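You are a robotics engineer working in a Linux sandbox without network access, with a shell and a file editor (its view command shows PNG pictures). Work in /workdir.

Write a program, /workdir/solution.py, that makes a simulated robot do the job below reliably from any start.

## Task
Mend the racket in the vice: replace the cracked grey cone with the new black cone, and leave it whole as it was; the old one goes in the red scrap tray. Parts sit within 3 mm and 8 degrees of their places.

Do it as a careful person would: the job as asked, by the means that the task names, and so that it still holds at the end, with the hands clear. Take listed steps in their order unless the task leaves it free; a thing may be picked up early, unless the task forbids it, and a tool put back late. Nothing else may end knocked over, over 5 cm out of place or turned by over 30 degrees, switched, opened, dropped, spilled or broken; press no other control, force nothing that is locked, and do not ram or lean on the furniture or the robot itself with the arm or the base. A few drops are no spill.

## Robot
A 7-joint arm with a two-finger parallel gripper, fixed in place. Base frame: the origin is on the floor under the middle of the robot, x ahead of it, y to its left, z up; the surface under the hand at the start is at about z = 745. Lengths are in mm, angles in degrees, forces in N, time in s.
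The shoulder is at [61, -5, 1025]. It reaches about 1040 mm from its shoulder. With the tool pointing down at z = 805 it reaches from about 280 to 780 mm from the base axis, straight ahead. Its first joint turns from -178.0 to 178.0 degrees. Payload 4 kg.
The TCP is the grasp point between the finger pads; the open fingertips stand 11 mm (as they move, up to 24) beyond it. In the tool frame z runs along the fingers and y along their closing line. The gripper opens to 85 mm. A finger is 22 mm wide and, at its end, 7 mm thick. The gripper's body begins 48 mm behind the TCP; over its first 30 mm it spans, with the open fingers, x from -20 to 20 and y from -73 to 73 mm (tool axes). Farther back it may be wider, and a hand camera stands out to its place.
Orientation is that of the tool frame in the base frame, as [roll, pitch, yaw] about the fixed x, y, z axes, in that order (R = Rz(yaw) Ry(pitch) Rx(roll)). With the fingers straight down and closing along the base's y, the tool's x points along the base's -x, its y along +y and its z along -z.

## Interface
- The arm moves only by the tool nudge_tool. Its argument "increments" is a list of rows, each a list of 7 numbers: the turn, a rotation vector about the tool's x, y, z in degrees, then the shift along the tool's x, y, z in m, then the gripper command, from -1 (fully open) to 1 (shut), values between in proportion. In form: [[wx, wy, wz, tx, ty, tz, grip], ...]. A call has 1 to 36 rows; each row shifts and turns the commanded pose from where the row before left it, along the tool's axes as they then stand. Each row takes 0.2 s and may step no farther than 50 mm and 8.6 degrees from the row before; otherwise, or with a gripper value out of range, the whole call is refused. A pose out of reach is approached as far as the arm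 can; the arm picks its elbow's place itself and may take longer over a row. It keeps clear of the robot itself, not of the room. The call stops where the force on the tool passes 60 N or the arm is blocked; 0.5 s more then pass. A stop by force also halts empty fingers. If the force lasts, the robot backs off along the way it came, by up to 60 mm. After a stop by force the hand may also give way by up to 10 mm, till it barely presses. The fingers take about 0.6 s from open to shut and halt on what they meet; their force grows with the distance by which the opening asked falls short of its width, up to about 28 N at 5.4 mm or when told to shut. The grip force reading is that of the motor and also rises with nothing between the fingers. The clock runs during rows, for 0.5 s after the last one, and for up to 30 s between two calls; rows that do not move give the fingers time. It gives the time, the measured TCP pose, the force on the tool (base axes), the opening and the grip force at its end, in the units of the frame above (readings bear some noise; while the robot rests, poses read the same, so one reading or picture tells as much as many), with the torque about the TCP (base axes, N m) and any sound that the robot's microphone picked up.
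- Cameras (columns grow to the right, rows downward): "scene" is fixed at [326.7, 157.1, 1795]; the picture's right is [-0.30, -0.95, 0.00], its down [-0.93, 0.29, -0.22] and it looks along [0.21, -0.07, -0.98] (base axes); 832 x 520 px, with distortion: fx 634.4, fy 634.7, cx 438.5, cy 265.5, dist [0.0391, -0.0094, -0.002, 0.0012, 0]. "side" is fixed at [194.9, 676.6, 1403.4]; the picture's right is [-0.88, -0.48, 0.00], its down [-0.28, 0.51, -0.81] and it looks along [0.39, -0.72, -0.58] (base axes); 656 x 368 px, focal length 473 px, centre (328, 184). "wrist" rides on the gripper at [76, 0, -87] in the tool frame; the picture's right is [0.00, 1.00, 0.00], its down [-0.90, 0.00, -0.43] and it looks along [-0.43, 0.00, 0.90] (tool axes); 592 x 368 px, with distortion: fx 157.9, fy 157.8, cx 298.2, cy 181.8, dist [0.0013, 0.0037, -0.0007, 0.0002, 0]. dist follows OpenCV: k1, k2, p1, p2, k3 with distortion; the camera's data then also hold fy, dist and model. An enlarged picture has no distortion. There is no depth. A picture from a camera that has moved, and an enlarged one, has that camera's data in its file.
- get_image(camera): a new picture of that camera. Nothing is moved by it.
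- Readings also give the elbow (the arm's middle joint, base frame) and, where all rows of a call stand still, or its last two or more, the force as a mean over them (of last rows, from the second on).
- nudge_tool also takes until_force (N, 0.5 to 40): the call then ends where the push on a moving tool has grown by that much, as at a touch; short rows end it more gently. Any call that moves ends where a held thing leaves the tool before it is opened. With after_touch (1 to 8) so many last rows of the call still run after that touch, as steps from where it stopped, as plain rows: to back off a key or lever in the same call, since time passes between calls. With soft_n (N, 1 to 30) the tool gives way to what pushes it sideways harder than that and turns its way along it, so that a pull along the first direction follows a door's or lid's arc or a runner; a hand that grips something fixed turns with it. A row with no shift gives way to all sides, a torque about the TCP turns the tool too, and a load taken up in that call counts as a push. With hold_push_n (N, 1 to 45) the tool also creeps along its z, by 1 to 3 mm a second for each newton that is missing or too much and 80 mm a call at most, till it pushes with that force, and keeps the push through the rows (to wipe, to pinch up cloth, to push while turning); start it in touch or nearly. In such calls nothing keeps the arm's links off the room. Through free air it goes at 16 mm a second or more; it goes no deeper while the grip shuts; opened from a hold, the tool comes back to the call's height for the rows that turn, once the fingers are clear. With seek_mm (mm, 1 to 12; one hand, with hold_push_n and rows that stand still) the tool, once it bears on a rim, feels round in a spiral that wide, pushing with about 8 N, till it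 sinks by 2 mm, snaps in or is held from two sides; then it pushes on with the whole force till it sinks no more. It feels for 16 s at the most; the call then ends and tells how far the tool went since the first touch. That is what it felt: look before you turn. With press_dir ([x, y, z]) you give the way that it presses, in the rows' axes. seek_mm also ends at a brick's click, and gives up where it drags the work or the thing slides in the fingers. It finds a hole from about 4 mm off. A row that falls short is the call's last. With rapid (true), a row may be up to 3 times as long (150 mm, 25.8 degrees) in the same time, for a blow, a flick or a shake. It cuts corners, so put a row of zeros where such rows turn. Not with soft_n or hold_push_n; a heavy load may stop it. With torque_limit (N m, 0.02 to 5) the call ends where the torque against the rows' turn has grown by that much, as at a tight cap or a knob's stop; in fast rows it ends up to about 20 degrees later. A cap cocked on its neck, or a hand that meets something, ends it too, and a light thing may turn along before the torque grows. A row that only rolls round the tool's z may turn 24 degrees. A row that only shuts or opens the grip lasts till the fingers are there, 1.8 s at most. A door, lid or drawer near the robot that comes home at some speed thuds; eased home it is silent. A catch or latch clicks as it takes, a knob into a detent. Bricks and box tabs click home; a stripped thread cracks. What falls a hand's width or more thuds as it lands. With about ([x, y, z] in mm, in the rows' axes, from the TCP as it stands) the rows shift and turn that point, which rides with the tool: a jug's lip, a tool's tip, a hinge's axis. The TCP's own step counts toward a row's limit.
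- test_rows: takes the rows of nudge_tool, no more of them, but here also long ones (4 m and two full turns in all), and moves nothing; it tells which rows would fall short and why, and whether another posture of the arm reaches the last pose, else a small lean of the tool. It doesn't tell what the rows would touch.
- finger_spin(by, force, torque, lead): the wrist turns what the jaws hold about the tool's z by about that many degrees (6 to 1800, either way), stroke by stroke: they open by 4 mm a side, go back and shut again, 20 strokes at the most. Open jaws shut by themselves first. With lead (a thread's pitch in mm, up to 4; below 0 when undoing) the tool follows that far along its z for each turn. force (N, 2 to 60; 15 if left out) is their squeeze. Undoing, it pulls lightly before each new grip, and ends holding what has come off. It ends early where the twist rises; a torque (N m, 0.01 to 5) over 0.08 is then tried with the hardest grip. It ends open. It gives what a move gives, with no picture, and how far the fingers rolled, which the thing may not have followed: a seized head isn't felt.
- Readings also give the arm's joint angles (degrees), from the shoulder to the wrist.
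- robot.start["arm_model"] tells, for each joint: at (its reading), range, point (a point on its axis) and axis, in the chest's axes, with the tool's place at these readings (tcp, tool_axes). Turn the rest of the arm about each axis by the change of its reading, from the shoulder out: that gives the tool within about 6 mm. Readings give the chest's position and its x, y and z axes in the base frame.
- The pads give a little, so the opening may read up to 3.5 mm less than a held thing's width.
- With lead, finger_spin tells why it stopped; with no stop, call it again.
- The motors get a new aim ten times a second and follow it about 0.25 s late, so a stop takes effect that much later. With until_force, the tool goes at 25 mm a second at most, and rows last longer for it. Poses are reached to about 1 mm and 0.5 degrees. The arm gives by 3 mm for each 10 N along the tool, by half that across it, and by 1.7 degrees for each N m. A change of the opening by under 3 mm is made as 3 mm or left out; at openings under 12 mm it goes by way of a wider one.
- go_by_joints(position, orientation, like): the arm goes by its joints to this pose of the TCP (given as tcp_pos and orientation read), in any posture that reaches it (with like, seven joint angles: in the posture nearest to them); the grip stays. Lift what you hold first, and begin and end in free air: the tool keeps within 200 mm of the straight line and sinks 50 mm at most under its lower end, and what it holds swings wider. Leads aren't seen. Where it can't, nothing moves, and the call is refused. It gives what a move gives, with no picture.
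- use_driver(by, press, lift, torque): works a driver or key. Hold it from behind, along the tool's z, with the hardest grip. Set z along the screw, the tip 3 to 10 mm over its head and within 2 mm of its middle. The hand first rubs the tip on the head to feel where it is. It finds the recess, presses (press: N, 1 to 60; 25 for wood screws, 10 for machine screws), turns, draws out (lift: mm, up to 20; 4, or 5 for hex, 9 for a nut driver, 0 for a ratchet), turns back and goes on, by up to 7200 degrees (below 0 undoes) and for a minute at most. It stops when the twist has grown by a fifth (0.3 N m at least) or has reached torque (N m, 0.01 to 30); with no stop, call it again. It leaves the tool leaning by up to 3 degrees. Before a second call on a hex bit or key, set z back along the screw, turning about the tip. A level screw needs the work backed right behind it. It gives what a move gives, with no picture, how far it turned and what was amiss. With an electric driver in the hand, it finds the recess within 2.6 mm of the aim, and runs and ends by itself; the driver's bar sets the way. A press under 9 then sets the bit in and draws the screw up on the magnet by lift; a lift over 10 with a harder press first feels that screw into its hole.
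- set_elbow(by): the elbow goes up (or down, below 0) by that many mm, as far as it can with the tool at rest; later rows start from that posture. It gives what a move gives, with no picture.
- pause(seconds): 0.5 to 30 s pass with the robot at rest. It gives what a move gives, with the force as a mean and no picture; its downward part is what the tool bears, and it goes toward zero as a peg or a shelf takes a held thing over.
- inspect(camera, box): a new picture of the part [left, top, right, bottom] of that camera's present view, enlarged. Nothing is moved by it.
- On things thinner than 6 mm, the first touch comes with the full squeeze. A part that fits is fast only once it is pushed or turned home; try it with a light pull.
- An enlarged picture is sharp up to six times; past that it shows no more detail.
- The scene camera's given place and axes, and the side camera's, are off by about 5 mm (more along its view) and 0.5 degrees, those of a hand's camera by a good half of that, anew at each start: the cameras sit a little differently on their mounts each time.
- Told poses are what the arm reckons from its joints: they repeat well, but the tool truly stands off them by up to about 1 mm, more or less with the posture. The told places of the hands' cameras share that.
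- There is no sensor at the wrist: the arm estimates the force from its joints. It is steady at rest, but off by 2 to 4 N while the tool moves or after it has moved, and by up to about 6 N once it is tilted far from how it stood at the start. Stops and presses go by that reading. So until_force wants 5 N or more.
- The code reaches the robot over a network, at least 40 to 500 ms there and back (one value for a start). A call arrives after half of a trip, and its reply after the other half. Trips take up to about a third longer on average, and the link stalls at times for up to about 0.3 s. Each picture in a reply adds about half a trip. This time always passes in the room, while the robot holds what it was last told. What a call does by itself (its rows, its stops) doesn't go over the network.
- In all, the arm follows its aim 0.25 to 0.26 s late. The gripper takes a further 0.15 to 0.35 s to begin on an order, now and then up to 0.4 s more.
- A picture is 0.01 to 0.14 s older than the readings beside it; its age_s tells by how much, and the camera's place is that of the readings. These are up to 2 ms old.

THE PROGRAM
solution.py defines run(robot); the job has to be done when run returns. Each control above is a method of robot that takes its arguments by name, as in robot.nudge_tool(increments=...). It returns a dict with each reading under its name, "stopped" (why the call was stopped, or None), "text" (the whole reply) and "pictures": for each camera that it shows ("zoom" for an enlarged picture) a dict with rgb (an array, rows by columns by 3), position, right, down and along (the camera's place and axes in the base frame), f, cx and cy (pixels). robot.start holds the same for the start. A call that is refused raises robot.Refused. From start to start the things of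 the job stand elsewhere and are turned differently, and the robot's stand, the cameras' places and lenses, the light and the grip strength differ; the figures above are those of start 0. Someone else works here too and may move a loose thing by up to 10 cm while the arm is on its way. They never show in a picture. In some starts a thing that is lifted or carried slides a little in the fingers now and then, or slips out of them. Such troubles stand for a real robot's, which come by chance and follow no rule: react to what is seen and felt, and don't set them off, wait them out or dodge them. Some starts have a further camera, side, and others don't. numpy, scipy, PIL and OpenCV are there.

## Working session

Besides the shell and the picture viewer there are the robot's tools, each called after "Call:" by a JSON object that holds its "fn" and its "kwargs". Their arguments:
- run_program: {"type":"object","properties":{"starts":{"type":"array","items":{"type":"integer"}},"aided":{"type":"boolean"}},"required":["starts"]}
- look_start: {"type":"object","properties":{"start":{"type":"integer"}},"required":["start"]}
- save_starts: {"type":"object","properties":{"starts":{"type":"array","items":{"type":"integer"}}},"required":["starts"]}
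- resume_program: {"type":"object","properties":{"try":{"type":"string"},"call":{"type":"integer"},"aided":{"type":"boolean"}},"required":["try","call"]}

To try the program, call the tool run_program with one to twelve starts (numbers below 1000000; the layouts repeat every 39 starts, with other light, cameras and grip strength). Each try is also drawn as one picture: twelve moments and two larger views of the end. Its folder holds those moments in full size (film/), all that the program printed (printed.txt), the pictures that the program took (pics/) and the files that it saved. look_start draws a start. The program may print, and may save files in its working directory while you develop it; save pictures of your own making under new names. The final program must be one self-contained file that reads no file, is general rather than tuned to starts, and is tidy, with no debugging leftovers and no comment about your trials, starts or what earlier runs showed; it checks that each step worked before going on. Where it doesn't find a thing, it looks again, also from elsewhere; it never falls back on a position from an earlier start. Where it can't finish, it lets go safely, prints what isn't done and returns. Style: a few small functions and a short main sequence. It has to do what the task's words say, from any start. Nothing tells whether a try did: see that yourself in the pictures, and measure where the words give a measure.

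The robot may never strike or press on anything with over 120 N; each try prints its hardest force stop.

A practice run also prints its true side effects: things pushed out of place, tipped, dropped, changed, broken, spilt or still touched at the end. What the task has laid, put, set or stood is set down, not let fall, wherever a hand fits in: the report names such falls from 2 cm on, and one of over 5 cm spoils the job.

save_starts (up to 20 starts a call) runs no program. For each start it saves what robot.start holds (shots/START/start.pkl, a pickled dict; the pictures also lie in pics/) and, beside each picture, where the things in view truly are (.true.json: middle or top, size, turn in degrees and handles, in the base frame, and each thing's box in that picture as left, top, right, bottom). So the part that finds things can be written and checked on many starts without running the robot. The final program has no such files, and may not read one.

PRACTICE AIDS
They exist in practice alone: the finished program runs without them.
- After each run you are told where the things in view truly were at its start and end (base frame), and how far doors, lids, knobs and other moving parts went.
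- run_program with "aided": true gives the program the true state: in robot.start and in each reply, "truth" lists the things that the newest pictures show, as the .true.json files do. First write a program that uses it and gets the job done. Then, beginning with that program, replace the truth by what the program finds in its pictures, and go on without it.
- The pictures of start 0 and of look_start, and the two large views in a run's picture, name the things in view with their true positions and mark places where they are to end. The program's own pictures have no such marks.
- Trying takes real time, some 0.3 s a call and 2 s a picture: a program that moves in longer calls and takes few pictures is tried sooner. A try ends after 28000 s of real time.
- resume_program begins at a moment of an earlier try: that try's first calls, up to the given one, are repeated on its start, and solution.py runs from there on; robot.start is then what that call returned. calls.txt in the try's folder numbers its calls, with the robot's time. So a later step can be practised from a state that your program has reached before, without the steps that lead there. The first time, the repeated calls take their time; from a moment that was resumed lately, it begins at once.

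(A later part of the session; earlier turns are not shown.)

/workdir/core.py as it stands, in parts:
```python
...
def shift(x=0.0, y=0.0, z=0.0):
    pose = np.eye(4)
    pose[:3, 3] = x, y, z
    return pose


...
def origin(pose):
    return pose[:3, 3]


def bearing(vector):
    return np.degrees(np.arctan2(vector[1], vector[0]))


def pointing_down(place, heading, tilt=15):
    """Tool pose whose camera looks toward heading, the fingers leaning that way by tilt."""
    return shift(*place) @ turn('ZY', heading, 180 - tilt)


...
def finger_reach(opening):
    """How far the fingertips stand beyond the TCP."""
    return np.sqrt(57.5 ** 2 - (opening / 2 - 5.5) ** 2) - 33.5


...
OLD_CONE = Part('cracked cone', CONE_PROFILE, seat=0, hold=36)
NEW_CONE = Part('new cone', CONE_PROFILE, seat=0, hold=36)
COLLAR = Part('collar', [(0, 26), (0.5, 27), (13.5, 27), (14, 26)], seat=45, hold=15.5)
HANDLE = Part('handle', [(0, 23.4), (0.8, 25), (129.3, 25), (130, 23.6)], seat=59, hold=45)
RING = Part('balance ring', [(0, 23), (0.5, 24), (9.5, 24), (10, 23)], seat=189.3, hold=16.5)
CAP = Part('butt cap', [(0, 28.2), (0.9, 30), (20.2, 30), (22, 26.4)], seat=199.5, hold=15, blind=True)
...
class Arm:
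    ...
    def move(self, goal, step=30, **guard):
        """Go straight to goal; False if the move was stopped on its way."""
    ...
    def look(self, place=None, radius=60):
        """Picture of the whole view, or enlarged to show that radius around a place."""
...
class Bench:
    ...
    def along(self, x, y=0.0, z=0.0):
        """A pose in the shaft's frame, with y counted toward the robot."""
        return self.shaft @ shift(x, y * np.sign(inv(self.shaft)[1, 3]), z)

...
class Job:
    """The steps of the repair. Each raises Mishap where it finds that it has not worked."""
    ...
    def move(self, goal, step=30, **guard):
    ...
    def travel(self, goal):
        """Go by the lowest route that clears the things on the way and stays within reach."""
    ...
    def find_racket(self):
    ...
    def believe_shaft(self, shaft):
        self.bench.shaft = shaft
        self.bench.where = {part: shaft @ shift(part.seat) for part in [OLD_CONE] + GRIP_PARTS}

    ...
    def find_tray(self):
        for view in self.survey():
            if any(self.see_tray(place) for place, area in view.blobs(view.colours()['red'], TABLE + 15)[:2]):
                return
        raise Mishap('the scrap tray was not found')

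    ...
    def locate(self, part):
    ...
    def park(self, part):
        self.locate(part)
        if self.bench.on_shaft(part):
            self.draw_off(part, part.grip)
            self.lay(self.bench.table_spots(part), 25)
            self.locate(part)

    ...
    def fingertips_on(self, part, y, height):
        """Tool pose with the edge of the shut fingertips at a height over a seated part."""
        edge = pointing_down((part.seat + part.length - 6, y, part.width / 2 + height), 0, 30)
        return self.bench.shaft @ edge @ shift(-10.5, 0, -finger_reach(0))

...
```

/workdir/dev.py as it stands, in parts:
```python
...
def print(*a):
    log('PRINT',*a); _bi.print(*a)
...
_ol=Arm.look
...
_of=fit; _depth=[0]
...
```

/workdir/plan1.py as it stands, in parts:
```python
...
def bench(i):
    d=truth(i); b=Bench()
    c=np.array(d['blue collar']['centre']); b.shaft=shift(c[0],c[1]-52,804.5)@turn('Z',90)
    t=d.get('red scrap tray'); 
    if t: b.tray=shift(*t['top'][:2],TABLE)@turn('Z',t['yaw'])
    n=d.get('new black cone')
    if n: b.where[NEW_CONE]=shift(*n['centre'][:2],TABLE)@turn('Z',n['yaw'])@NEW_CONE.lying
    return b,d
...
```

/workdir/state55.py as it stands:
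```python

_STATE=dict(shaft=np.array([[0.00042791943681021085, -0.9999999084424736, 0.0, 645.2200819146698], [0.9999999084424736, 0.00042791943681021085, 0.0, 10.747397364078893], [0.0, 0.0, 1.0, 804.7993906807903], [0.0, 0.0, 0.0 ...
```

Call:
{"fn": "resume_program", "kwargs": {"try": "015_start55", "call": 226}}

```text
start 55: the program ran to its end; ended at 530 s after 33 calls; force stops 0; side effects: none; picture: runs/017_start55/film.png
truly, at the start (base frame, mm): new black cone middle [460.0, -85.0, 758.0], turned 58.0 degrees; blue collar middle [646.0, 62.0, 804.0], turned -90.0 degrees; orange racket handle middle [646.0, 135.0, 804.0], turned 90.0 degrees; balance ring middle [646.0, 205.0, 804.0], turned -90.0 degrees; white butt cap middle [646.0, 221.0, 805.0], turned -90.0 degrees; cracked grey cone middle [646.0, 33.0, 804.0], turned -90.0 degrees; red scrap tray top [523.0, 161.0, 749.0], turned -76.0 degrees; red scrap tray middle [523.0, 161.0, 759.0], turned -76.0 degrees; handle leaflet middle [805.0, 149.0, 878.0], turned -86.0 degrees
truly, at the end (base frame, mm): new black cone middle [646.0, 33.0, 804.0], turned -180.0 degrees; blue collar middle [646.0, 62.0, 804.0], turned 0.0 degrees; orange racket handle middle [646.0, 134.0, 804.0], turned 0.0 degrees; balance ring middle [646.0, 204.0, 804.0], turned 0.0 degrees; white butt cap middle [646.0, 221.0, 805.0], turned -1.0 degrees; cracked grey cone middle [524.0, 159.0, 761.0], turned 180.0 degrees; red scrap tray top [523.0, 161.0, 749.0], turned -76.0 degrees; handle leaflet middle [805.0, 149.0, 878.0], turned -86.0 degrees; red scrap tray middle [523.0, 161.0, 759.0], turned -76.0 degrees
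t=354 cone,collar [ 3.5 -7.3] handle,ring,cap [-7.5 -9.1 -0.2]
t=358 cone,collar [ 3.4 -7.5] handle,ring,cap [-8.1 -7.6 -0.4]
t=362 cone,collar [ 3.5 -3.7] handle,ring,cap [-10.2  -6.6  -0.3]
t=396 cone,collar [  3.5 -12. ] handle,ring,cap [-8.5 -9.9 -0.1]
t=431 cone,collar [  3.5 -11.6] handle,ring,cap [-8.5 -9.8 -0.2]
t=465 cone,collar [  3.5 -12.1] handle,ring,cap [-8.5 -9.8 -0.1]
t=499 cone,collar [  3.5 -11.8] handle,ring,cap [-8.5 -9.7 -0.2]
```

```bash
cd /workdir; cat > devx.py <<'E'

def rolls(job,parts):
    b=job.bench; view=job.arm.look(origin(b.along(np.mean([p.seat+max(p.length/2,p.length-20) for p in parts]))),40); out=[]
    for part in parts:
        m,sc=_of([view],part.outline,b.along(part.seat),[2,2,2,23,0,0],np.eye(4),(2,1)); out.append(bearing((inv(b.shaft)@m)[1:3,1]))
    return np.array(out)
def watch(job,robot,n):
    for k in range(n):
        job.travel(job.fingertips_on(RING,0,30)); a=rolls(job,[HANDLE,RING])
        job.travel(job.fingertips_on(COLLAR,0,30)); b=rolls(job,[NEW_CONE,COLLAR])
        print('t=%.0f'%job.arm.reading['clock'],'cone,collar',b,'handle,ring',a)
        robot.pause(seconds=30)
def run(robot):
    job=Job(robot); job.find_racket(); job.find_tray(); job.locate(NEW_CONE)
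    watch(job,robot,4)
    job.park(CAP); print('cap off')
    watch(job,robot,4)
E
cat core.py dev.py devx.py > solution.py
```

```text
(no output)
```

Call:
{"fn": "run_program", "kwargs": {"starts": [55,57], "aided": true}}

```text
start 55: the program ran to its end; ended at 325 s after 73 calls; force stops 0; side effects: none; picture: runs/018_start55/film.png
truly, at the start (base frame, mm): new black cone middle [460.0, -85.0, 758.0], turned 58.0 degrees; blue collar middle [646.0, 62.0, 804.0], turned -90.0 degrees; orange racket handle middle [646.0, 135.0, 804.0], turned 90.0 degrees; balance ring middle [646.0, 205.0, 804.0], turned -90.0 degrees; white butt cap middle [646.0, 221.0, 805.0], turned -90.0 degrees; cracked grey cone middle [646.0, 33.0, 804.0], turned -90.0 degrees; red scrap tray top [523.0, 161.0, 749.0], turned -76.0 degrees; red scrap tray middle [523.0, 161.0, 759.0], turned -76.0 degrees; handle leaflet middle [805.0, 149.0, 878.0], turned -86.0 degrees
truly, at the end (base frame, mm): new black cone middle [460.0, -85.0, 758.0], turned 58.0 degrees; blue collar middle [646.0, 62.0, 804.0], turned -90.0 degrees; orange racket handle middle [646.0, 135.0, 804.0], turned 90.0 degrees; balance ring middle [646.0, 205.0, 804.0], turned -90.0 degrees; white butt cap middle [546.0, 309.0, 760.0], turned -90.0 degrees; cracked grey cone middle [646.0, 33.0, 804.0], turned -90.0 degrees; red scrap tray top [523.0, 161.0, 749.0], turned -76.0 degrees; handle leaflet middle [805.0, 149.0, 878.0], turned -86.0 degrees; red scrap tray middle [523.0, 161.0, 759.0], turned -76.0 degrees
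t=35 cone,collar [0.4 0. ] handle,ring [ 0.2 -0.2]
t=69 cone,collar [0.2 0.1] handle,ring [ 0.1 -0. ]
t=103 cone,collar [0.2 0.2] handle,ring [0.3 0. ]
t=137 cone,collar [0.3 0.2] handle,ring [0.2 0.2]
cap off
t=191 cone,collar [0.3 0. ] handle,ring [0.2 0. ]
t=225 cone,collar [0.3 0.1] handle,ring [0.2 0.1]
t=260 cone,collar [0.3 0.1] handle,ring [ 0.2 -0. ]
t=294 cone,collar [0.2 0.2] handle,ring [0.1 0. ]

start 57: the program ran to its end; ended at 350 s after 73 calls; force stops 0; side effects: none; picture: runs/018_start57/film.png
truly, at the start (base frame, mm): new black cone middle [476.0, 20.0, 758.0], turned 82.0 degrees; blue collar middle [646.0, 112.0, 804.0], turned -90.0 degrees; orange racket handle middle [646.0, 185.0, 804.0], turned 90.0 degrees; balance ring middle [646.0, 255.0, 804.0], turned -90.0 degrees; white butt cap middle [646.0, 271.0, 805.0], turned -90.0 degrees; cracked grey cone middle [646.0, 83.0, 804.0], turned -90.0 degrees; red scrap tray top [568.0, 268.0, 749.0], turned -126.0 degrees; red scrap tray middle [568.0, 268.0, 759.0], turned -126.0 degrees
truly, at the end (base frame, mm): new black cone middle [476.0, 20.0, 758.0], turned 82.0 degrees; blue collar middle [646.0, 112.0, 804.0], turned -90.0 degrees; orange racket handle middle [646.0, 185.0, 804.0], turned 90.0 degrees; balance ring middle [646.0, 255.0, 804.0], turned -90.0 degrees; white butt cap middle [545.0, 391.0, 760.0], turned -90.0 degrees; cracked grey cone middle [646.0, 83.0, 804.0], turned -90.0 degrees; red scrap tray top [568.0, 268.0, 749.0], turned -126.0 degrees; handle leaflet middle [834.0, 135.0, 878.0], turned -78.0 degrees; red scrap tray middle [568.0, 268.0, 759.0], turned -126.0 degrees
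t=42 cone,collar [-0.3 -0.3] handle,ring [ 0.2 -0.2]
t=78 cone,collar [-0.2 -0.2] handle,ring [ 0.2 -0.3]
t=114 cone,collar [-0.5 -0.1] handle,ring [ 0.3 -0.5]
t=149 cone,collar [-0.2 -0.2] handle,ring [-0.1 -0.1]
cap off
t=210 cone,collar [-0.3 -0.3] handle,ring [ 0.1 -0.4]
t=246 cone,collar [-0.3 -0.1] handle,ring [ 0.2 -0.2]
t=282 cone,collar [-0.3 -0.1] handle,ring [ 0.2 -0.2]
t=318 cone,collar [-0.2 -0. ] handle,ring [ 0.3 -0.6]
```

```bash
cd /workdir; cat > devx.py <<'E'

def resumed(robot):
    robot.start=dict(robot.start,pictures=robot.get_image(camera='wrist')['pictures']); job=Job(robot); job.believe_shaft(_STATE['shaft']); job.bench.tray=_STATE['tray']; job.arm.eye_error=_STATE['err']
    job.bench.where[NEW_CONE]=job.bench.where.pop(OLD_CONE); job.arm.jaws=1.0
    return job
def measure(job,view,parts):
    b=job.bench; out=[]
    for part in parts:
        m,sc=_of([view],part.outline,b.along(part.seat),[2,2,2,23,0,0],np.eye(4),(2,1)); r=inv(b.shaft)@m; out+=[bearing(r[1:3,1]),r[1,3]]
    return np.array(out)
def run(robot):
    job=resumed(robot); b=job.bench; vs=[]
    for k in range(45):
        t=robot.pause(seconds=0.5 if k<30 else 4)['clock']; vs.append((t,job.arm.look(origin(b.along(185)),40)))
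    for t,v in vs: print('%.1f'%t,measure(job,v,[HANDLE,RING]))
E
cat core.py dev.py state55.py devx.py > solution.py
```

```text
(no output)
```

Call:
{"fn": "resume_program", "kwargs": {"try": "015_start55", "call": 226}}

```text
start 55: the program ran to its end; ended at 459 s after 91 calls; force stops 0; side effects: none; picture: runs/019_start55/film.png
truly, at the start (base frame, mm): new black cone middle [460.0, -85.0, 758.0], turned 58.0 degrees; blue collar middle [646.0, 62.0, 804.0], turned -90.0 degrees; orange racket handle middle [646.0, 135.0, 804.0], turned 90.0 degrees; balance ring middle [646.0, 205.0, 804.0], turned -90.0 degrees; white butt cap middle [646.0, 221.0, 805.0], turned -90.0 degrees; cracked grey cone middle [646.0, 33.0, 804.0], turned -90.0 degrees; red scrap tray top [523.0, 161.0, 749.0], turned -76.0 degrees; red scrap tray middle [523.0, 161.0, 759.0], turned -76.0 degrees; handle leaflet middle [805.0, 149.0, 878.0], turned -86.0 degrees
truly, at the end (base frame, mm): new black cone middle [646.0, 33.0, 804.0], turned -180.0 degrees; blue collar middle [646.0, 62.0, 804.0], turned 0.0 degrees; orange racket handle middle [646.0, 134.0, 804.0], turned 0.0 degrees; balance ring middle [646.0, 204.0, 804.0], turned 0.0 degrees; white butt cap middle [646.0, 221.0, 805.0], turned -1.0 degrees; cracked grey cone middle [524.0, 159.0, 761.0], turned 180.0 degrees; red scrap tray top [523.0, 161.0, 749.0], turned -76.0 degrees; handle leaflet middle [805.0, 149.0, 878.0], turned -86.0 degrees; red scrap tray middle [523.0, 161.0, 759.0], turned -76.0 degrees
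353.4 [-3.6  0.1 -8.5 -0.2]
354.6 [ -7.8  -0.2 -10.1  -0.3]
355.8 [ -9.9  -0.3 -10.8  -0.4]
357.0 [ -8.4  -0.2 -10.4  -0.3]
358.3 [-5.2  0.1 -9.8 -0.2]
359.5 [-7.7 -0.1 -7.6 -0.2]
360.7 [-10.8  -0.3  -5.7   0. ]
361.9 [-7.5 -0.1 -8.4 -0.2]
363.1 [ -7.5  -0.1 -10.   -0.2]
364.3 [-10.7  -0.3 -11.7  -0.3]
365.5 [-10.6  -0.3 -11.2  -0.3]
366.7 [-7.5 -0.1 -9.1 -0.1]
367.9 [-8.2 -0.1 -8.3 -0.1]
369.1 [-11.1  -0.3  -7.9  -0. ]
370.3 [-9.5 -0.1 -9.8 -0.2]
371.5 [ -7.9  -0.  -10.6  -0.2]
372.7 [-8.9 -0.1 -9.9 -0.1]
373.9 [-11.2  -0.2 -10.8  -0.2]
375.1 [-8.6 -0.  -9.7 -0.1]
376.3 [-8.7 -0.1 -9.7 -0.1]
377.5 [-8.7 -0.  -9.8 -0.1]
378.7 [-8.6 -0.  -9.7 -0.1]
379.9 [-8.6 -0.  -9.6 -0.1]
381.1 [-8.7 -0.1 -9.7 -0.1]
382.3 [-8.6 -0.  -9.6 -0.1]
383.5 [-8.6 -0.  -9.8 -0.1]
384.7 [-8.7 -0.1 -9.7 -0.1]
385.9 [-8.6 -0.  -9.8 -0.1]
387.1 [-8.7 -0.1 -9.7 -0.1]
388.3 [-8.7 -0.  -9.8 -0.1]
393.1 [-8.7 -0.  -9.6 -0.1]
397.8 [-8.7 -0.1 -9.7 -0.1]
402.4 [-8.7 -0.1 -9.7 -0.1]
407.2 [-8.6 -0.  -9.7 -0.1]
411.9 [-8.7 -0.  -9.5 -0.1]
416.6 [-8.6 -0.  -9.7 -0.1]
421.3 [-8.7 -0.  -9.7 -0.1]
426.0 [-8.6 -0.  -9.8 -0.1]
430.9 [-8.7 -0.  -9.5 -0.1]
435.6 [-8.7 -0.  -9.6 -0.1]
440.3 [-8.6 -0.  -9.8 -0.1]
445.0 [-8.6 -0.  -9.9 -0.1]
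449.7 [-8.6 -0.  -9.6 -0.1]
454.4 [-8.6 -0.  -9.7 -0.1]
459.1 [-8.7 -0.1 -9.8 -0.1]
```

```bash
cd /workdir; cat > devx.py <<'E'

def measure(job,view,parts):
    b=job.bench; out=[]
    for part in parts:
        m,sc=_of([view],part.outline,b.along(part.seat),[2,2,2,23,0,0],np.eye(4),(2,1)); r=inv(b.shaft)@m; out+=[bearing(r[1:3,1])]
    return np.array(out)
def series(job,parts,n):
    b=job.bench; job.travel(job.fingertips_on(parts[-1],0,30))
    at=origin(b.along(np.mean([p.seat+max(p.length/2,p.length-20) for p in parts])))
    vs=[_ol(job.arm,at,40) for _ in range(n)]
    a=np.array([measure(job,v,parts) for v in vs])
    return ' '.join('%s %.1f(%.1f)'%(p.name.split()[-1],m,s) for p,m,s in zip(parts,a.mean(0),np.ptp(a,axis=0)/2))
_oph=Job.push_home
def push_home(self,line):
    return _oph(self,line if self.held is CAP else line@shift(z=-3.5))
Job.push_home=push_home
_omt=Job.mount
def mount(self,part):
    _omt(self,part)
    if part is not CAP: print('  after mount:',series(self,[part],4))
Job.mount=mount
def line_up(self):
    self.arm.robot.pause(seconds=30)
    print('end',series(self,[NEW_CONE,COLLAR],2),series(self,[HANDLE,RING],2))
Job.line_up=line_up
E
cat core.py dev.py devx.py > solution.py
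```

```text
(no output)
```

Call:
{"fn": "run_program", "kwargs": {"starts": [14,22,23,25,26,28], "aided": true}}

```text
start 14: the program ran to its end; ended at 428 s after 219 calls; force stops 0; side effects: none; picture: runs/020_start14/film.png
truly, at the start (base frame, mm): new black cone middle [497.0, -108.0, 758.0], turned 102.0 degrees; blue collar middle [596.0, 62.0, 804.0], turned -90.0 degrees; orange racket handle middle [596.0, 135.0, 804.0], turned 90.0 degrees; balance ring middle [596.0, 205.0, 804.0], turned -90.0 degrees; white butt cap middle [596.0, 221.0, 805.0], turned -90.0 degrees; cracked grey cone middle [596.0, 33.0, 804.0], turned -90.0 degrees; red scrap tray top [604.0, 295.0, 749.0], turned 1.0 degrees
truly, at the end (base frame, mm): new black cone middle [596.0, 33.0, 804.0], turned -1.0 degrees; blue collar middle [596.0, 62.0, 804.0], turned 0.0 degrees; orange racket handle middle [596.0, 134.0, 804.0], turned 0.0 degrees; balance ring middle [596.0, 204.0, 804.0], turned -180.0 degrees; white butt cap middle [596.0, 221.0, 805.0], turned -180.0 degrees; cracked grey cone middle [588.0, 293.0, 761.0], turned 0.0 degrees; red scrap tray top [604.0, 295.0, 749.0], turned 1.0 degrees; red scrap tray middle [604.0, 295.0, 759.0], turned 1.0 degrees; handle leaflet middle [797.0, 69.0, 878.0], turned -90.0 degrees
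  after mount: cone -3.7(0.1)
  after mount: collar -6.6(1.4)
  after mount: handle -3.0(0.5)
  after mount: ring 3.2(0.9)
end cone -6.3(0.0) collar -7.7(0.0) handle -2.3(0.0) ring 1.3(0.5)
The racket is mended and the cracked cone is in the tray.

start 22: the program ran to its end; ended at 349 s after 201 calls; force stops 0; side effects: none; picture: runs/020_start22/film.png
truly, at the start (base frame, mm): new black cone middle [452.0, -51.0, 758.0], turned 79.0 degrees; blue collar middle [596.0, 112.0, 804.0], turned -90.0 degrees; orange racket handle middle [596.0, 185.0, 804.0], turned 90.0 degrees; balance ring middle [596.0, 255.0, 804.0], turned -90.0 degrees; white butt cap middle [596.0, 271.0, 805.0], turned -90.0 degrees; cracked grey cone middle [596.0, 83.0, 804.0], turned -90.0 degrees; red scrap tray top [472.0, 91.0, 749.0], turned -151.0 degrees; red scrap tray middle [472.0, 91.0, 759.0], turned -151.0 degrees
truly, at the end (base frame, mm): new black cone middle [596.0, 83.0, 805.0], turned -179.0 degrees; blue collar middle [596.0, 112.0, 804.0], turned -180.0 degrees; orange racket handle middle [596.0, 184.0, 804.0], turned 0.0 degrees; balance ring middle [596.0, 254.0, 804.0], turned -180.0 degrees; white butt cap middle [596.0, 271.0, 805.0], turned 0.0 degrees; cracked grey cone middle [474.0, 90.0, 761.0], turned 126.0 degrees; red scrap tray top [472.0, 91.0, 749.0], turned -151.0 degrees; handle leaflet middle [801.0, 267.0, 878.0], turned -95.0 degrees; red scrap tray middle [472.0, 91.0, 759.0], turned -151.0 degrees
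  after mount: cone 5.6(0.0)
  after mount: collar 12.3(0.1)
  after mount: handle -3.5(0.9)
  after mount: ring 6.4(2.0)
end cone 5.6(0.0) collar 12.3(0.6) handle -8.0(0.1) ring 4.1(0.2)
The racket is mended and the cracked cone is in the tray.

start 23: the program ran to its end; ended at 383 s after 205 calls; force stops 0; side effects: none; picture: runs/020_start23/film.png
truly, at the start (base frame, mm): new black cone middle [420.0, -48.0, 758.0], turned 100.0 degrees; blue collar middle [596.0, 12.0, 804.0], turned -90.0 degrees; orange racket handle middle [596.0, 84.0, 804.0], turned 90.0 degrees; balance ring middle [596.0, 154.0, 804.0], turned -90.0 degrees; white butt cap middle [596.0, 171.0, 805.0], turned -90.0 degrees; cracked grey cone middle [596.0, -17.0, 804.0], turned -90.0 degrees; red scrap tray top [566.0, 262.0, 749.0], turned 146.0 degrees
truly, at the end (base frame, mm): new black cone middle [596.0, -17.0, 805.0], turned 0.0 degrees; blue collar middle [596.0, 12.0, 804.0], turned 0.0 degrees; orange racket handle middle [596.0, 84.0, 804.0], turned 177.0 degrees; balance ring middle [596.0, 154.0, 804.0], turned -180.0 degrees; white butt cap middle [596.0, 171.0, 805.0], turned 0.0 degrees; cracked grey cone middle [567.0, 260.0, 761.0], turned 54.0 degrees; red scrap tray top [566.0, 262.0, 749.0], turned 146.0 degrees; red scrap tray middle [566.0, 262.0, 759.0], turned 146.0 degrees; handle leaflet middle [787.0, 148.0, 878.0], turned -99.0 degrees
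  after mount: cone -2.4(0.1)
  after mount: collar -6.2(3.0)
  after mount: handle -0.4(0.1)
  after mount: ring 4.7(3.8)
end cone -3.0(0.0) collar -7.8(0.1) handle -0.3(0.0) ring 7.3(0.3)
The racket is mended and the cracked cone is in the tray.

start 25: the program ran to its end; ended at 428 s after 212 calls; force stops 0; side effects: none; picture: runs/020_start25/film.png
truly, at the start (base frame, mm): new black cone middle [418.0, -38.0, 758.0], turned 61.0 degrees; blue collar middle [646.0, 12.0, 804.0], turned -90.0 degrees; orange racket handle middle [646.0, 85.0, 804.0], turned 90.0 degrees; balance ring middle [646.0, 155.0, 804.0], turned -90.0 degrees; white butt cap middle [646.0, 171.0, 805.0], turned -90.0 degrees; cracked grey cone middle [646.0, -17.0, 804.0], turned -90.0 degrees; red scrap tray top [664.0, 220.0, 749.0], turned 11.0 degrees; red scrap tray middle [664.0, 220.0, 759.0], turned 11.0 degrees
truly, at the end (base frame, mm): new black cone middle [646.0, -17.0, 805.0], turned -3.0 degrees; blue collar middle [646.0, 12.0, 805.0], turned 0.0 degrees; orange racket handle middle [646.0, 84.0, 804.0], turned 0.0 degrees; balance ring middle [646.0, 154.0, 804.0], turned 180.0 degrees; white butt cap middle [646.0, 171.0, 805.0], turned 0.0 degrees; cracked grey cone middle [678.0, 230.0, 761.0], turned 89.0 degrees; red scrap tray top [664.0, 220.0, 749.0], turned 11.0 degrees; red scrap tray middle [664.0, 220.0, 759.0], turned 11.0 degrees; handle leaflet middle [891.0, 120.0, 878.0], turned -88.0 degrees
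park: there is no room to lay the collar down
  after mount: cone -1.3(0.1)
  after mount: collar 2.1(0.9)
  after mount: handle -1.0(0.1)
  after mount: ring 0.6(0.2)
end cone -2.3(0.1) collar 5.2(1.0) handle -0.5(0.1) ring 0.4(0.0)
The racket is mended and the cracked cone is in the tray.

start 26: the program ran to its end; ended at 399 s after 201 calls; force stops 0; side effects: none; picture: runs/020_start26/film.png
truly, at the start (base frame, mm): new black cone middle [421.0, -37.0, 758.0], turned 59.0 degrees; blue collar middle [596.0, 162.0, 804.0], turned -90.0 degrees; orange racket handle middle [596.0, 234.0, 804.0], turned 90.0 degrees; balance ring middle [596.0, 304.0, 804.0], turned -90.0 degrees; white butt cap middle [596.0, 321.0, 805.0], turned -90.0 degrees; cracked grey cone middle [596.0, 133.0, 804.0], turned -90.0 degrees; red scrap tray top [495.0, 227.0, 749.0], turned -27.0 degrees; red scrap tray middle [495.0, 227.0, 759.0], turned -27.0 degrees; handle leaflet middle [763.0, 218.0, 878.0], turned -82.0 degrees
truly, at the end (base frame, mm): new black cone middle [596.0, 133.0, 805.0], turned -179.0 degrees; blue collar middle [596.0, 162.0, 805.0], turned -178.0 degrees; orange racket handle middle [596.0, 234.0, 804.0], turned 0.0 degrees; balance ring middle [596.0, 304.0, 804.0], turned 1.0 degrees; white butt cap middle [596.0, 321.0, 805.0], turned -1.0 degrees; cracked grey cone middle [496.0, 227.0, 761.0], turned -108.0 degrees; red scrap tray top [495.0, 227.0, 749.0], turned -27.0 degrees; red scrap tray middle [495.0, 227.0, 759.0], turned -27.0 degrees; handle leaflet middle [763.0, 218.0, 878.0], turned -82.0 degrees
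  after mount: cone 3.9(0.1)
  after mount: collar 0.0(0.0)
  after mount: handle -0.4(0.1)
  after mount: ring -0.8(0.1)
end cone 4.1(0.1) collar 0.1(0.1) handle -0.6(0.1) ring -0.9(0.0)
The racket is mended and the cracked cone is in the tray.

start 28: the program ran to its end; ended at 358 s after 199 calls; force stops 0; side effects: none; picture: runs/020_start28/film.png
truly, at the start (base frame, mm): new black cone middle [398.0, -100.0, 758.0], turned 78.0 degrees; blue collar middle [596.0, 12.0, 804.0], turned -90.0 degrees; orange racket handle middle [596.0, 85.0, 804.0], turned 90.0 degrees; balance ring middle [596.0, 155.0, 804.0], turned -90.0 degrees; white butt cap middle [596.0, 171.0, 805.0], turned -90.0 degrees; cracked grey cone middle [596.0, -17.0, 804.0], turned -90.0 degrees; red scrap tray top [487.0, 44.0, 749.0], turned -162.0 degrees; red scrap tray middle [487.0, 44.0, 759.0], turned -162.0 degrees; handle leaflet middle [794.0, -41.0, 878.0], turned -94.0 degrees
truly, at the end (base frame, mm): new black cone middle [596.0, -17.0, 804.0], turned -180.0 degrees; blue collar middle [596.0, 12.0, 804.0], turned -180.0 degrees; orange racket handle middle [596.0, 84.0, 804.0], turned -180.0 degrees; balance ring middle [596.0, 154.0, 804.0], turned -180.0 degrees; white butt cap middle [596.0, 171.0, 805.0], turned 0.0 degrees; cracked grey cone middle [488.0, 44.0, 761.0], turned 108.0 degrees; red scrap tray top [487.0, 44.0, 749.0], turned -162.0 degrees; red scrap tray middle [487.0, 44.0, 759.0], turned -162.0 degrees; handle leaflet middle [794.0, -41.0, 878.0], turned -94.0 degrees
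  after mount: cone 4.5(0.1)
  after mount: collar 13.6(0.1)
  after mount: handle 4.4(2.6)
  after mount: ring 3.5(2.6)
end cone 4.6(0.0) collar 14.0(0.1) handle 6.6(0.1) ring 8.5(0.0)
The racket is mended and the cracked cone is in the tray.
```

```bash
cd /workdir; for s in 22 28 14 26; do echo "--- $s"; awk '/== mount/{p=1} p' runs/020_start$s/log.txt | grep "push_home\|after mount\|measure_grip<enter\|== mount\|exits" | grep -v "look" | sed 's/<push_home<mount//; s/j6,7.*\]  *//' | cut -c1-150 | grep -v "^$" | head -22; done; grep -n "collar" -A14 runs/020_start25/log.txt | head -50 | cut -c1-200
```

```text
--- 22
== mount new cone cpu 9
  fit measure_grip<enter<mount     [598.6 285.7 804.3] h=90.1 p=0.2 score=0.41 d=[-0.4 -0.5 -0.9]
  mv push_home    t=186 c=[596.7  98.1 819.  -90.   15.    0.1] e=[-0.2 -0.7  2.6] F=[-3.2, 3.1, 5.7] op=24.7 
  mv push_home    t=189 c=[596.6  90.8 819.1 -89.8  15.2   0.1] e=[-0.3  8.   2.7] F=[0.1, 2.4, 0.7] op=24.7 stopped in row 9: the force on the tool c
PRINT   after mount: cone 5.6(0.0)
== mount collar cpu 11
  fit measure_grip<enter<mount     [598.1 285.7 804.5] h=89.9 p=-0.3 score=0.40 d=[-1.  -0.5  0.2]
  mv push_home    t=220 c=[596.7 125.  817.4 -90.   15.7   0. ] e=[-0.3  1.2  3.1] F=[-3.3, 2.7, 5.2] op=27.3 
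  mv push_home    t=223 c=[596.8 115.8 817.6 -89.6  15.9  -0. ] e=[-0.2  8.   3.3] F=[-0.3, 1.4, -0.2] op=27.3 stopped in row 9: the force on the tool
PRINT   after mount: collar 12.3(0.1)
== mount handle cpu 12
  fit measure_grip<enter<mount     [598.5 286.  807.6] h=90.3 p=-4.0 score=0.41 d=[ 0.3 -1.   1.7]
  mv push_home    t=254 c=[596.6 167.4 820.4 -89.9  19.4   0.1] e=[0.1 2.4 3.7] F=[0.3, 1.8, 6.3] op=24.7 
  mv push_home    t=257 c=[596.3 156.1 820.3 -89.6  19.5   0.1] e=[-0.2  7.1  3.6] F=[2.4, 8.6, 5.4] op=24.7 
PRINT   after mount: handle -3.5(0.9)
== mount balance ring cpu 13
  fit measure_grip<enter<mount     [598.7 284.9 804.4] h=90.1 p=0.7 score=0.46 d=[-1.4 -0.9 -0.6]
  mv push_home    t=281 c=[596.7 269.7 820.1 -89.9  14.8   0.1] e=[ 0.  -0.   3.5] F=[-1.3, 1.3, 3.9] op=23.9 
  mv push_home    t=284 c=[596.5 259.8 820.1 -89.7  15.1   0.1] e=[-0.2  6.1  3.5] F=[-0.9, 6.4, 5.4] op=23.9 
PRINT   after mount: ring 6.4(2.0)
== mount butt cap cpu 14
  fit measure_grip<enter<mount     [597.7 284.6 805.1] h=89.8 p=-0.1 score=0.35 d=[-1.  -0.3  0.7]
--- 28
== mount new cone cpu 9
  fit measure_grip<enter<mount     [596.6 186.2 804.7] h=90.0 p=-0.6 score=0.35 d=[ 0.8 -0.3 -0. ]
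  mv push_home    t=187 c=[596.9  -0.4 819.1 -89.9  15.4  -0.1] e=[0.4 2.6 3. ] F=[-2.5, 8.7, 9.2] op=25.4 
  mv push_home    t=189 c=[596.5 -11.  819.4 -89.8  15.8  -0.2] e=[0.  8.  3.3] F=[-1.6, 14.2, 7.4] op=25.4 
PRINT   after mount: cone 4.5(0.1)
== mount collar cpu 10
  fit measure_grip<enter<mount     [596.9 186.  804.8] h=89.9 p=0.3 score=0.34 d=[ 0.2  0.  -0.5]
  mv push_home    t=223 c=[596.6  25.5 817.9 -89.9  14.8   0.1] e=[-0.1  3.1  2.9] F=[-5.7, 6.9, 7.4] op=26.9 
  mv push_home    t=226 c=[596.3  14.8 817.9 -89.6  14.9   0.1] e=[-0.5  8.4  2.9] F=[-6.8, 12.7, 6.7] op=26.9 
PRINT   after mount: collar 13.6(0.1)
== mount handle cpu 11
  fit measure_grip<enter<mount     [597.1 187.2 804.7] h=89.8 p=-1.1 score=0.31 d=[ 1.1 -0.6 -0.1]
  mv push_home    t=259 c=[596.2  66.6 819.4 -90.   16.   -0.3] e=[0.1 2.1 2.7] F=[-5.0, 6.4, 7.6] op=25.0 
  mv push_home    t=261 c=[596.2  56.5 819.6 -89.9  16.1  -0.2] e=[0.1 8.  2.9] F=[-1.3, 6.6, 3.7] op=25.0 stopped in row 8: the force on the tool cha
PRINT   after mount: handle 4.4(2.6)
== mount balance ring cpu 13
  fit measure_grip<enter<mount     [596.8 186.8 805.1] h=90.1 p=-0.0 score=0.43 d=[ 1.  -0.  -0.2]
  mv push_home    t=288 c=[596.1 167.3 819.7 -89.8  15.1   0.3] e=[-0.4  0.6  3.2] F=[-3.1, 4.2, 5.8] op=24.2 
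  mv push_home    t=291 c=[596.1 157.5 819.7 -89.6  15.4   0.3] e=[-0.4  6.8  3.2] F=[-2.9, 11.0, 6.1] op=24.2 
PRINT   after mount: ring 3.5(2.6)
== mount butt cap cpu 14
  fit measure_grip<enter<mount     [597.2 186.7 804.4] h=89.8 p=-1.1 score=0.31 d=[ 0.8 -0.7 -0.2]
--- 14
== mount new cone cpu 10
  fit measure_grip<enter<mount     [596.2 236.  803.4] h=89.9 p=-0.1 score=0.34 d=[ 0.2 -0.5 -0.8]
  mv push_home    t=256 c=[596.   51.7 819.2 -89.9  15.1   0.1] e=[0.7 3.4 3. ] F=[-0.5, 3.9, 10.1] op=25.0 
  mv push_home    t=258 c=[595.5  39.5 819.  -89.7  15.2   0.2] e=[0.2 7.2 2.8] F=[0.8, 7.8, 6.6] op=25.0 
PRINT   after mount: cone -3.7(0.1)
== mount collar cpu 13
  fit measure_grip<enter<mount     [596.3 236.2 804.1] h=89.8 p=0.3 score=0.37 d=[ 0.1 -0.3  0.1]
  mv push_home    t=292 c=[595.8  74.7 817.1 -90.   14.8   0.1] e=[0.2 1.7 3.1] F=[1.4, 2.9, 5.7] op=26.9 
  mv push_home    t=294 c=[595.6  64.2 817.2 -89.8  15.    0.1] e=[0.1 7.2 3.2] F=[2.8, 8.8, 6.7] op=26.9 
PRINT   after mount: collar -6.6(1.4)
== mount handle cpu 14
  fit measure_grip<enter<mount     [596.8 235.9 804. ] h=90.0 p=-0.3 score=0.31 d=[-0.3 -0.2 -0.9]
  mv push_home    t=328 c=[595.9 119.3 819.5 -89.9  15.2  -0. ] e=[0.1 2.6 3.1] F=[2.6, 7.0, 5.4] op=25.0 
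  mv push_home    t=331 c=[595.8 107.5 819.5 -89.7  15.5   0.1] e=[0.1 6.8 3.1] F=[3.2, 11.2, 4.1] op=25.0 
PRINT   after mount: handle -3.0(0.5)
== mount balance ring cpu 15
  fit measure_grip<enter<mount     [596.1 236.7 805. ] h=89.8 p=0.7 score=0.40 d=[-0.1 -0.1  0.8]
  mv push_home    t=358 c=[596.5 218.2 819.1 -90.1  14.5   0.3] e=[ 0.4 -0.3  4.1] F=[1.4, 0.0, 5.3] op=24.2 
  mv push_home    t=360 c=[596.1 208.3 819.  -89.7  14.8   0.2] e=[-0.   5.8  4. ] F=[1.3, 7.6, 3.3] op=24.2 
PRINT   after mount: ring 3.2(0.9)
== mount butt cap cpu 16
  fit measure_grip<enter<mount     [596.6 236.8 804.3] h=90.1 p=0.1 score=0.37 d=[ 0.7 -0.4 -0.5]
--- 26
== mount new cone cpu 13
  fit measure_grip<enter<mount     [596.8 335.6 803.8] h=90.0 p=-0.4 score=0.42 d=[ 0.2  0.3 -0.9]
  mv push_home    t=219 c=[597.  147.9 819.2 -90.   15.4   0. ] e=[-0.1  0.2  2.4] F=[0.5, 2.8, 2.5] op=24.8 
  mv push_home    t=222 c=[596.9 139.6 819.2 -89.7  15.5   0.1] e=[-0.2  7.9  2.4] F=[2.2, 1.9, 1.8] op=24.8 stopped in row 9: the force on the tool c
PRINT   after mount: cone 3.9(0.1)
== mount collar cpu 15
  fit measure_grip<enter<mount     [597.2 335.2 805.3] h=90.0 p=0.1 score=0.42 d=[-0.1 -0.3  0.5]
  mv push_home    t=258 c=[596.8 173.5 817.9 -89.9  15.    0.1] e=[0.2 0.9 3.8] F=[0.3, 2.2, 5.5] op=26.9 
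  mv push_home    t=260 c=[596.5 163.7 817.9 -89.8  15.2   0. ] e=[-0.   7.1  3.8] F=[2.0, 2.2, -0.3] op=26.9 stopped in row 8: the force on the tool 
PRINT   after mount: collar 0.0(0.0)
== mount handle cpu 16
  fit measure_grip<enter<mount     [597.2 335.7 805.9] h=90.1 p=-0.4 score=0.35 d=[0.4 0.2 0.9]
  mv push_home    t=295 c=[596.9 217.7 818.2 -90.   16.   -0. ] e=[-0.2  2.3  3. ] F=[-0.5, 6.1, 7.5] op=24.8 
  mv push_home    t=297 c=[596.9 205.9 817.7 -89.9  16.    0.1] e=[-0.2  6.5  2.5] F=[-2.0, 11.4, 5.8] op=24.8 
PRINT   after mount: handle -0.4(0.1)
== mount balance ring cpu 17
  fit measure_grip<enter<mount     [597.6 336.4 805.3] h=89.8 p=-0.0 score=0.48 d=[ 0.4 -0.1  0.6]
  mv push_home    t=325 c=[597.2 317.8 819.  -90.2  15.3   0.1] e=[0.2 0.5 3.3] F=[-0.4, 0.5, 4.4] op=23.9 
  mv push_home    t=327 c=[596.9 307.8 818.9 -89.8  15.7   0.4] e=[-0.   6.5  3.2] F=[3.8, 5.4, 1.3] op=23.9 
PRINT   after mount: ring -0.8(0.1)
== mount butt cap cpu 18
  fit measure_grip<enter<mount     [597.5 335.9 804.7] h=89.8 p=0.3 score=0.37 d=[ 0.1 -0.3 -1. ]
86:== park collar cpu 7
87-  jaws 43 -> 43.9 gf=0.0 F=[-1.7, -1.4, -0.1]
88-  mv travel<descend<pick          t=118 c=[646.1  15.  861.9 -90.   15.   -0.3] e=[-0.8 -0.6 -1.1] F=[-0.8, 1.8, 0.6] op=43.9 j6,7=[67.9, -69.3]  
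89-  mv descend<pick<draw_off        t=121 c=[646.3  15.1 817.8 -90.   14.9  -0.2] e=[-0.6 -0.5 -0.2] F=[-1.3, 0.1, 1.6] op=43.9 j6,7=[62.6, -67.3]  
90-  jaws 0 -> 26.9 gf=40.6 F=[-1.1, -0.1, 1.7]
91-  mv draw_off<park<_persist       t=127 c=[646.1 175.  818.4 -90.   14.8  -0.2] e=[-0.7 -1.1  0.4] F=[0.2, 0.0, 0.2] op=26.9 j6,7=[59.4, -82.1]  
92-  mv draw_off<park<_persist       t=129 c=[646.6 194.8 818.3 -90.   14.9  -0.2] e=[-0.2 -1.3  0.3] F=[0.1, -1.0, -0.5] op=26.9 j6,7=[59.4, -84.1]  
93-  look 019_measure_grip
94-  fit measure_grip<draw_off<park   [646.7 184.2 808.2] h=90.0 p=1.8 score=0.40 d=[-1.2 -0.1  3.2]
95:PRINT park: there is no room to lay the collar down
96-  jaws 43 -> 42.8 gf=0.0 F=[0.2, -0.9, -0.5]
97-  mv release<let_go<_persist      t=133 c=[646.3 195.  863.8 -90.   14.9  -0.1] e=[-0.4 -0.9  0.8] F=[0.2, 1.4, -1.0] op=42.8 j6,7=[64.5, -86.3]  
98-  mv travel<hover<confirm         t=134 c=[645.6 200.1 885.4 -89.9  14.9   0. ] e=[-1.1 -0.7  0.3] F=[-0.4, -0.3, -0.1] op=42.8 j6,7=[67.0, -87.7]  
99-  look 020_see_part
100-  rest see_part<confirm<locate      [645.9 212.9 749. ] h=2.5 p=90.0 score=0.69
101-== scrap cracked cone cpu 7
102-  spot room_there<roomiest<take     [676.8 208.3 761.5] h=90.0 p=0.0 room=2.3
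103-  spot room_there<roomiest<take     [676.8 208.3 761.5] h=90.0 p=0.0 room=2.3
104-  jaws 41 -> 42.8 gf=0.1 F=[-0.5, -0.2, -0.2]
105-  mv travel<descend<pick          t=145 c=[646.1  -9.7 863.9 -89.9  15.2  -0.1] e=[-0.8 -0.8 -0.2] F=[-0.7, 1.2, -0.7] op=42.8 j6,7=[68.9, -67.1]  
106-  mv descend<pick<draw_off        t=148 c=[645.9 -10.  819.  -90.   15.   -0.1] e=[-1.  -1.1 -0.1] F=[0.1, 1.2, 1.5] op=42.8 j6,7=[63.5, -65.0]  
107-  jaws 0 -> 24.8 gf=41.0 F=[0.0, 1.0, 0.0]
108-  mv draw_off<take<scrap          t=155 c=[646.  196.6 819.6 -89.9  15.    0. ] e=[-0.8 -0.   0.5] F=[-0.1, -2.3, 0.8] op=24.8 j6,7=[59.2, -84.0]  
109-  mv draw_off<take<scrap          t=156 c=[645.9 216.6 820.9 -89.9  15.    0. ] e=[-0.8 -0.   1.8] F=[-0.7, -0.9, -0.5] op=24.8 j6,7=[59.4, -86.1]  
--
150:== mount collar cpu 20
151-  mv travel<hover<confirm         t=219 c=[646.3 224.2 849.9 -90.2  14.9  -0.1] e=[ 0.4  1.6 -0.2] F=[1.0, 0.5, 0.5] op=41.2 j6,7=[63.0, -88.5]  
152-  look 027_see_part
153-  rest see_part<confirm<locate      [646.  212.6 763. ] h=1.7 p=-90.0 score=0.58
154-  spot best_roll<room<roomiest      [646.  212.6 749. ] h=152.9 p=90.0 room=2.1
155-  spot room_there<room<roomiest     [511.9  77.6 758.5] h=90.0 p=0.0 room=6.1
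156-  spot best_roll<room<roomiest      [646.  212.6 749. ] h=152.9 p=90.0 room=-3.8
157-  spot room_there<room<roomiest     [511.8 147.6 758.5] h=90.0 p=0.0 room=6.0
158-  spot best_roll<take<mount         [646.  212.6 749. ] h=152.9 p=90.0 room=2.1
159-  jaws 43 -> 43.9 gf=0.1 F=[0.3, 0.3, 0.3]
160-  mv travel<descend<pick          t=226 c=[633.6 214.  849.5   1.4 -44.9   0.4] e=[-0.2  1.7 -0.2] F=[-0.3, 0.9, 0.4] op=43.9 j6,7=[-13.1, -59.9]  
161-  mv travel<descend<pick          t=227 c=[633.3 213.6 819.5   1.2 -44.9   0.4] e=[-0.5  1.3 -0.2] F=[-1.1, 1.8, 0.8] op=43.9 j6,7=[-17.2, -60.0]  
162-  mv descend<pick<take            t=229 c=[633.3 213.5 774.7   1.8 -45.    0.1] e=[-0.5  1.2  0. ] F=[-0.7, 1.1, 1.6] op=43.9 j6,7=[-22.9, -60.0]  
163-  jaws 0 -> 26.9 gf=41.1 F=[-0.7, 1.5, 1.7]
164-  spot lay<mount<mount              [371.8 182.5 758.5] h=90.0 p=0.0 room=52.4
--
191:PRINT   after mount: collar 2.1(0.9)
192-== mount handle cpu 22
193-  mv travel<hover<confirm         t=292 c=[512.  339.1 845.5 -89.6  15.   -0.2] e=[ 0.2 -0.4  0.4] F=[-2.0, -0.1, 0.5] op=42.8 j6,7=[45.3, -107.7]  
194-  look 030_see_part
195-  rest see_part<confirm<locate      [512.8 265.2 757.5] h=90.2 p=0.0 score=0.47
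196-  spot best_roll<mount<mount        [512.8 265.2 757.5] h=90.2 p=0.0 room=31.1
197-  spot best_roll<mount<mount        [512.8 265.2 757.5] h=90.2 p=0.0 room=31.1
198-  jaws 41 -> 42.8 gf=0.1 F=[-1.7, -0.1, 0.7]
199-  mv travel<descend<pick          t=297 c=[511.7 304.4 816.3 -89.9  15.   -0.1] e=[-1.   0.3 -0.6] F=[0.3, 0.9, 1.1] op=42.8 j6,7=[39.9, -102.6]  
```

```bash
cd /workdir; cat > devx.py <<'E'

def resumed(robot):
    robot.start=dict(robot.start,pictures=robot.get_image(camera='wrist')['pictures']); job=Job(robot); job.believe_shaft(_STATE['shaft']); job.bench.tray=_STATE['tray']; job.arm.eye_error=_STATE['err']
    job.bench.where[NEW_CONE]=job.bench.where.pop(OLD_CONE); job.arm.jaws=1.0
    return job
def measure(job,view,parts):
    b=job.bench; out=[]
    for part in parts:
        m,sc=_of([view],part.outline,b.along(part.seat),[2,2,2,23,0,0],np.eye(4),(2,1)); r=inv(b.shaft)@m; out+=[bearing(r[1:3,1])]
    return np.array(out)
def series(job,parts,n):
    b=job.bench; job.travel(job.fingertips_on(parts[-1],0,30))
    at=origin(b.along(np.mean([p.seat+max(p.length/2,p.length-20) for p in parts])))
    vs=[_ol(job.arm,at,40) for _ in range(n)]
    a=np.array([measure(job,v,parts) for v in vs])
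    return ' '.join('%s %5.1f(%.1f)'%(p.name.split()[-1],m,s) for p,m,s in zip(parts,a.mean(0),np.ptp(a,axis=0)/2))
def status(job,tag,n=3):
    print(tag.ljust(14),series(job,[NEW_CONE,COLLAR],n),series(job,[HANDLE,RING],n))
def tips(job,part,x,y,h):
    edge = pointing_down((part.seat + x, y, part.width / 2 + h), 0, 30)
    return job.bench.shaft @ edge @ shift(-10.5, 0, -finger_reach(0))
def rub(job,part,x,a,depth=-4,n=3):
    job.travel(tips(job,part,x,0,30)); job.move(tips(job,part,x,0,5),25); job.move(tips(job,part,x,0,depth),3)
    for k in range(n):
        job.move(tips(job,part,x+a,0,depth),4); job.move(tips(job,part,x-a,0,depth),4)
    job.move(tips(job,part,x+a,0,depth/2),2); job.move(tips(job,part,x-a,0,2),2); job.move(tips(job,part,x,0,30),10)
def run(robot):
    job=resumed(robot)
    status(job,'start')
    rub(job,HANDLE,100,10); status(job,'handle')
    rub(job,COLLAR,7,5); status(job,'collar')
    rub(job,RING,4.5,3.5); status(job,'ring')
    rub(job,NEW_CONE,33,6); status(job,'cone')
    robot.pause(seconds=30); status(job,'rest',1)
E
cat core.py dev.py state55.py devx.py > solution.py
```

```text
(no output)
```

Call:
{"fn": "resume_program", "kwargs": {"try": "015_start55", "call": 226}}

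```text
start 55: the program ran to its end; ended at 471 s after 92 calls; force stops 0; side effects: none; picture: runs/021_start55/film.png
truly, at the start (base frame, mm): new black cone middle [460.0, -85.0, 758.0], turned 58.0 degrees; blue collar middle [646.0, 62.0, 804.0], turned -90.0 degrees; orange racket handle middle [646.0, 135.0, 804.0], turned 90.0 degrees; balance ring middle [646.0, 205.0, 804.0], turned -90.0 degrees; white butt cap middle [646.0, 221.0, 805.0], turned -90.0 degrees; cracked grey cone middle [646.0, 33.0, 804.0], turned -90.0 degrees; red scrap tray top [523.0, 161.0, 749.0], turned -76.0 degrees; red scrap tray middle [523.0, 161.0, 759.0], turned -76.0 degrees; handle leaflet middle [805.0, 149.0, 878.0], turned -86.0 degrees
truly, at the end (base frame, mm): new black cone middle [646.0, 33.0, 804.0], turned -180.0 degrees; blue collar middle [646.0, 63.0, 804.0], turned 0.0 degrees; orange racket handle middle [646.0, 135.0, 804.0], turned 0.0 degrees; balance ring middle [646.0, 205.0, 804.0], turned 0.0 degrees; white butt cap middle [646.0, 221.0, 805.0], turned 0.0 degrees; cracked grey cone middle [524.0, 159.0, 761.0], turned 180.0 degrees; red scrap tray top [523.0, 161.0, 749.0], turned -76.0 degrees; handle leaflet middle [805.0, 149.0, 878.0], turned -86.0 degrees; red scrap tray middle [523.0, 161.0, 759.0], turned -76.0 degrees
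start          cone   3.4(0.1) collar  -6.4(2.3) handle  -7.1(2.5) ring  -8.2(1.9)
handle         cone   3.5(0.0) collar  -9.3(0.1) handle   0.3(0.1) ring  -9.6(0.1)
collar         cone   3.8(0.1) collar  -6.0(2.6) handle   0.4(0.0) ring -10.2(0.0)
ring           cone   4.0(0.1) collar  -7.4(0.0) handle   0.3(0.1) ring -10.1(0.1)
cone           cone   3.3(0.1) collar  -7.7(0.0) handle  -0.5(0.1) ring -10.5(0.1)
rest           cone   3.5(0.0) collar  -7.4(0.0) handle  -0.4(0.0) ring -10.4(0.0)
```

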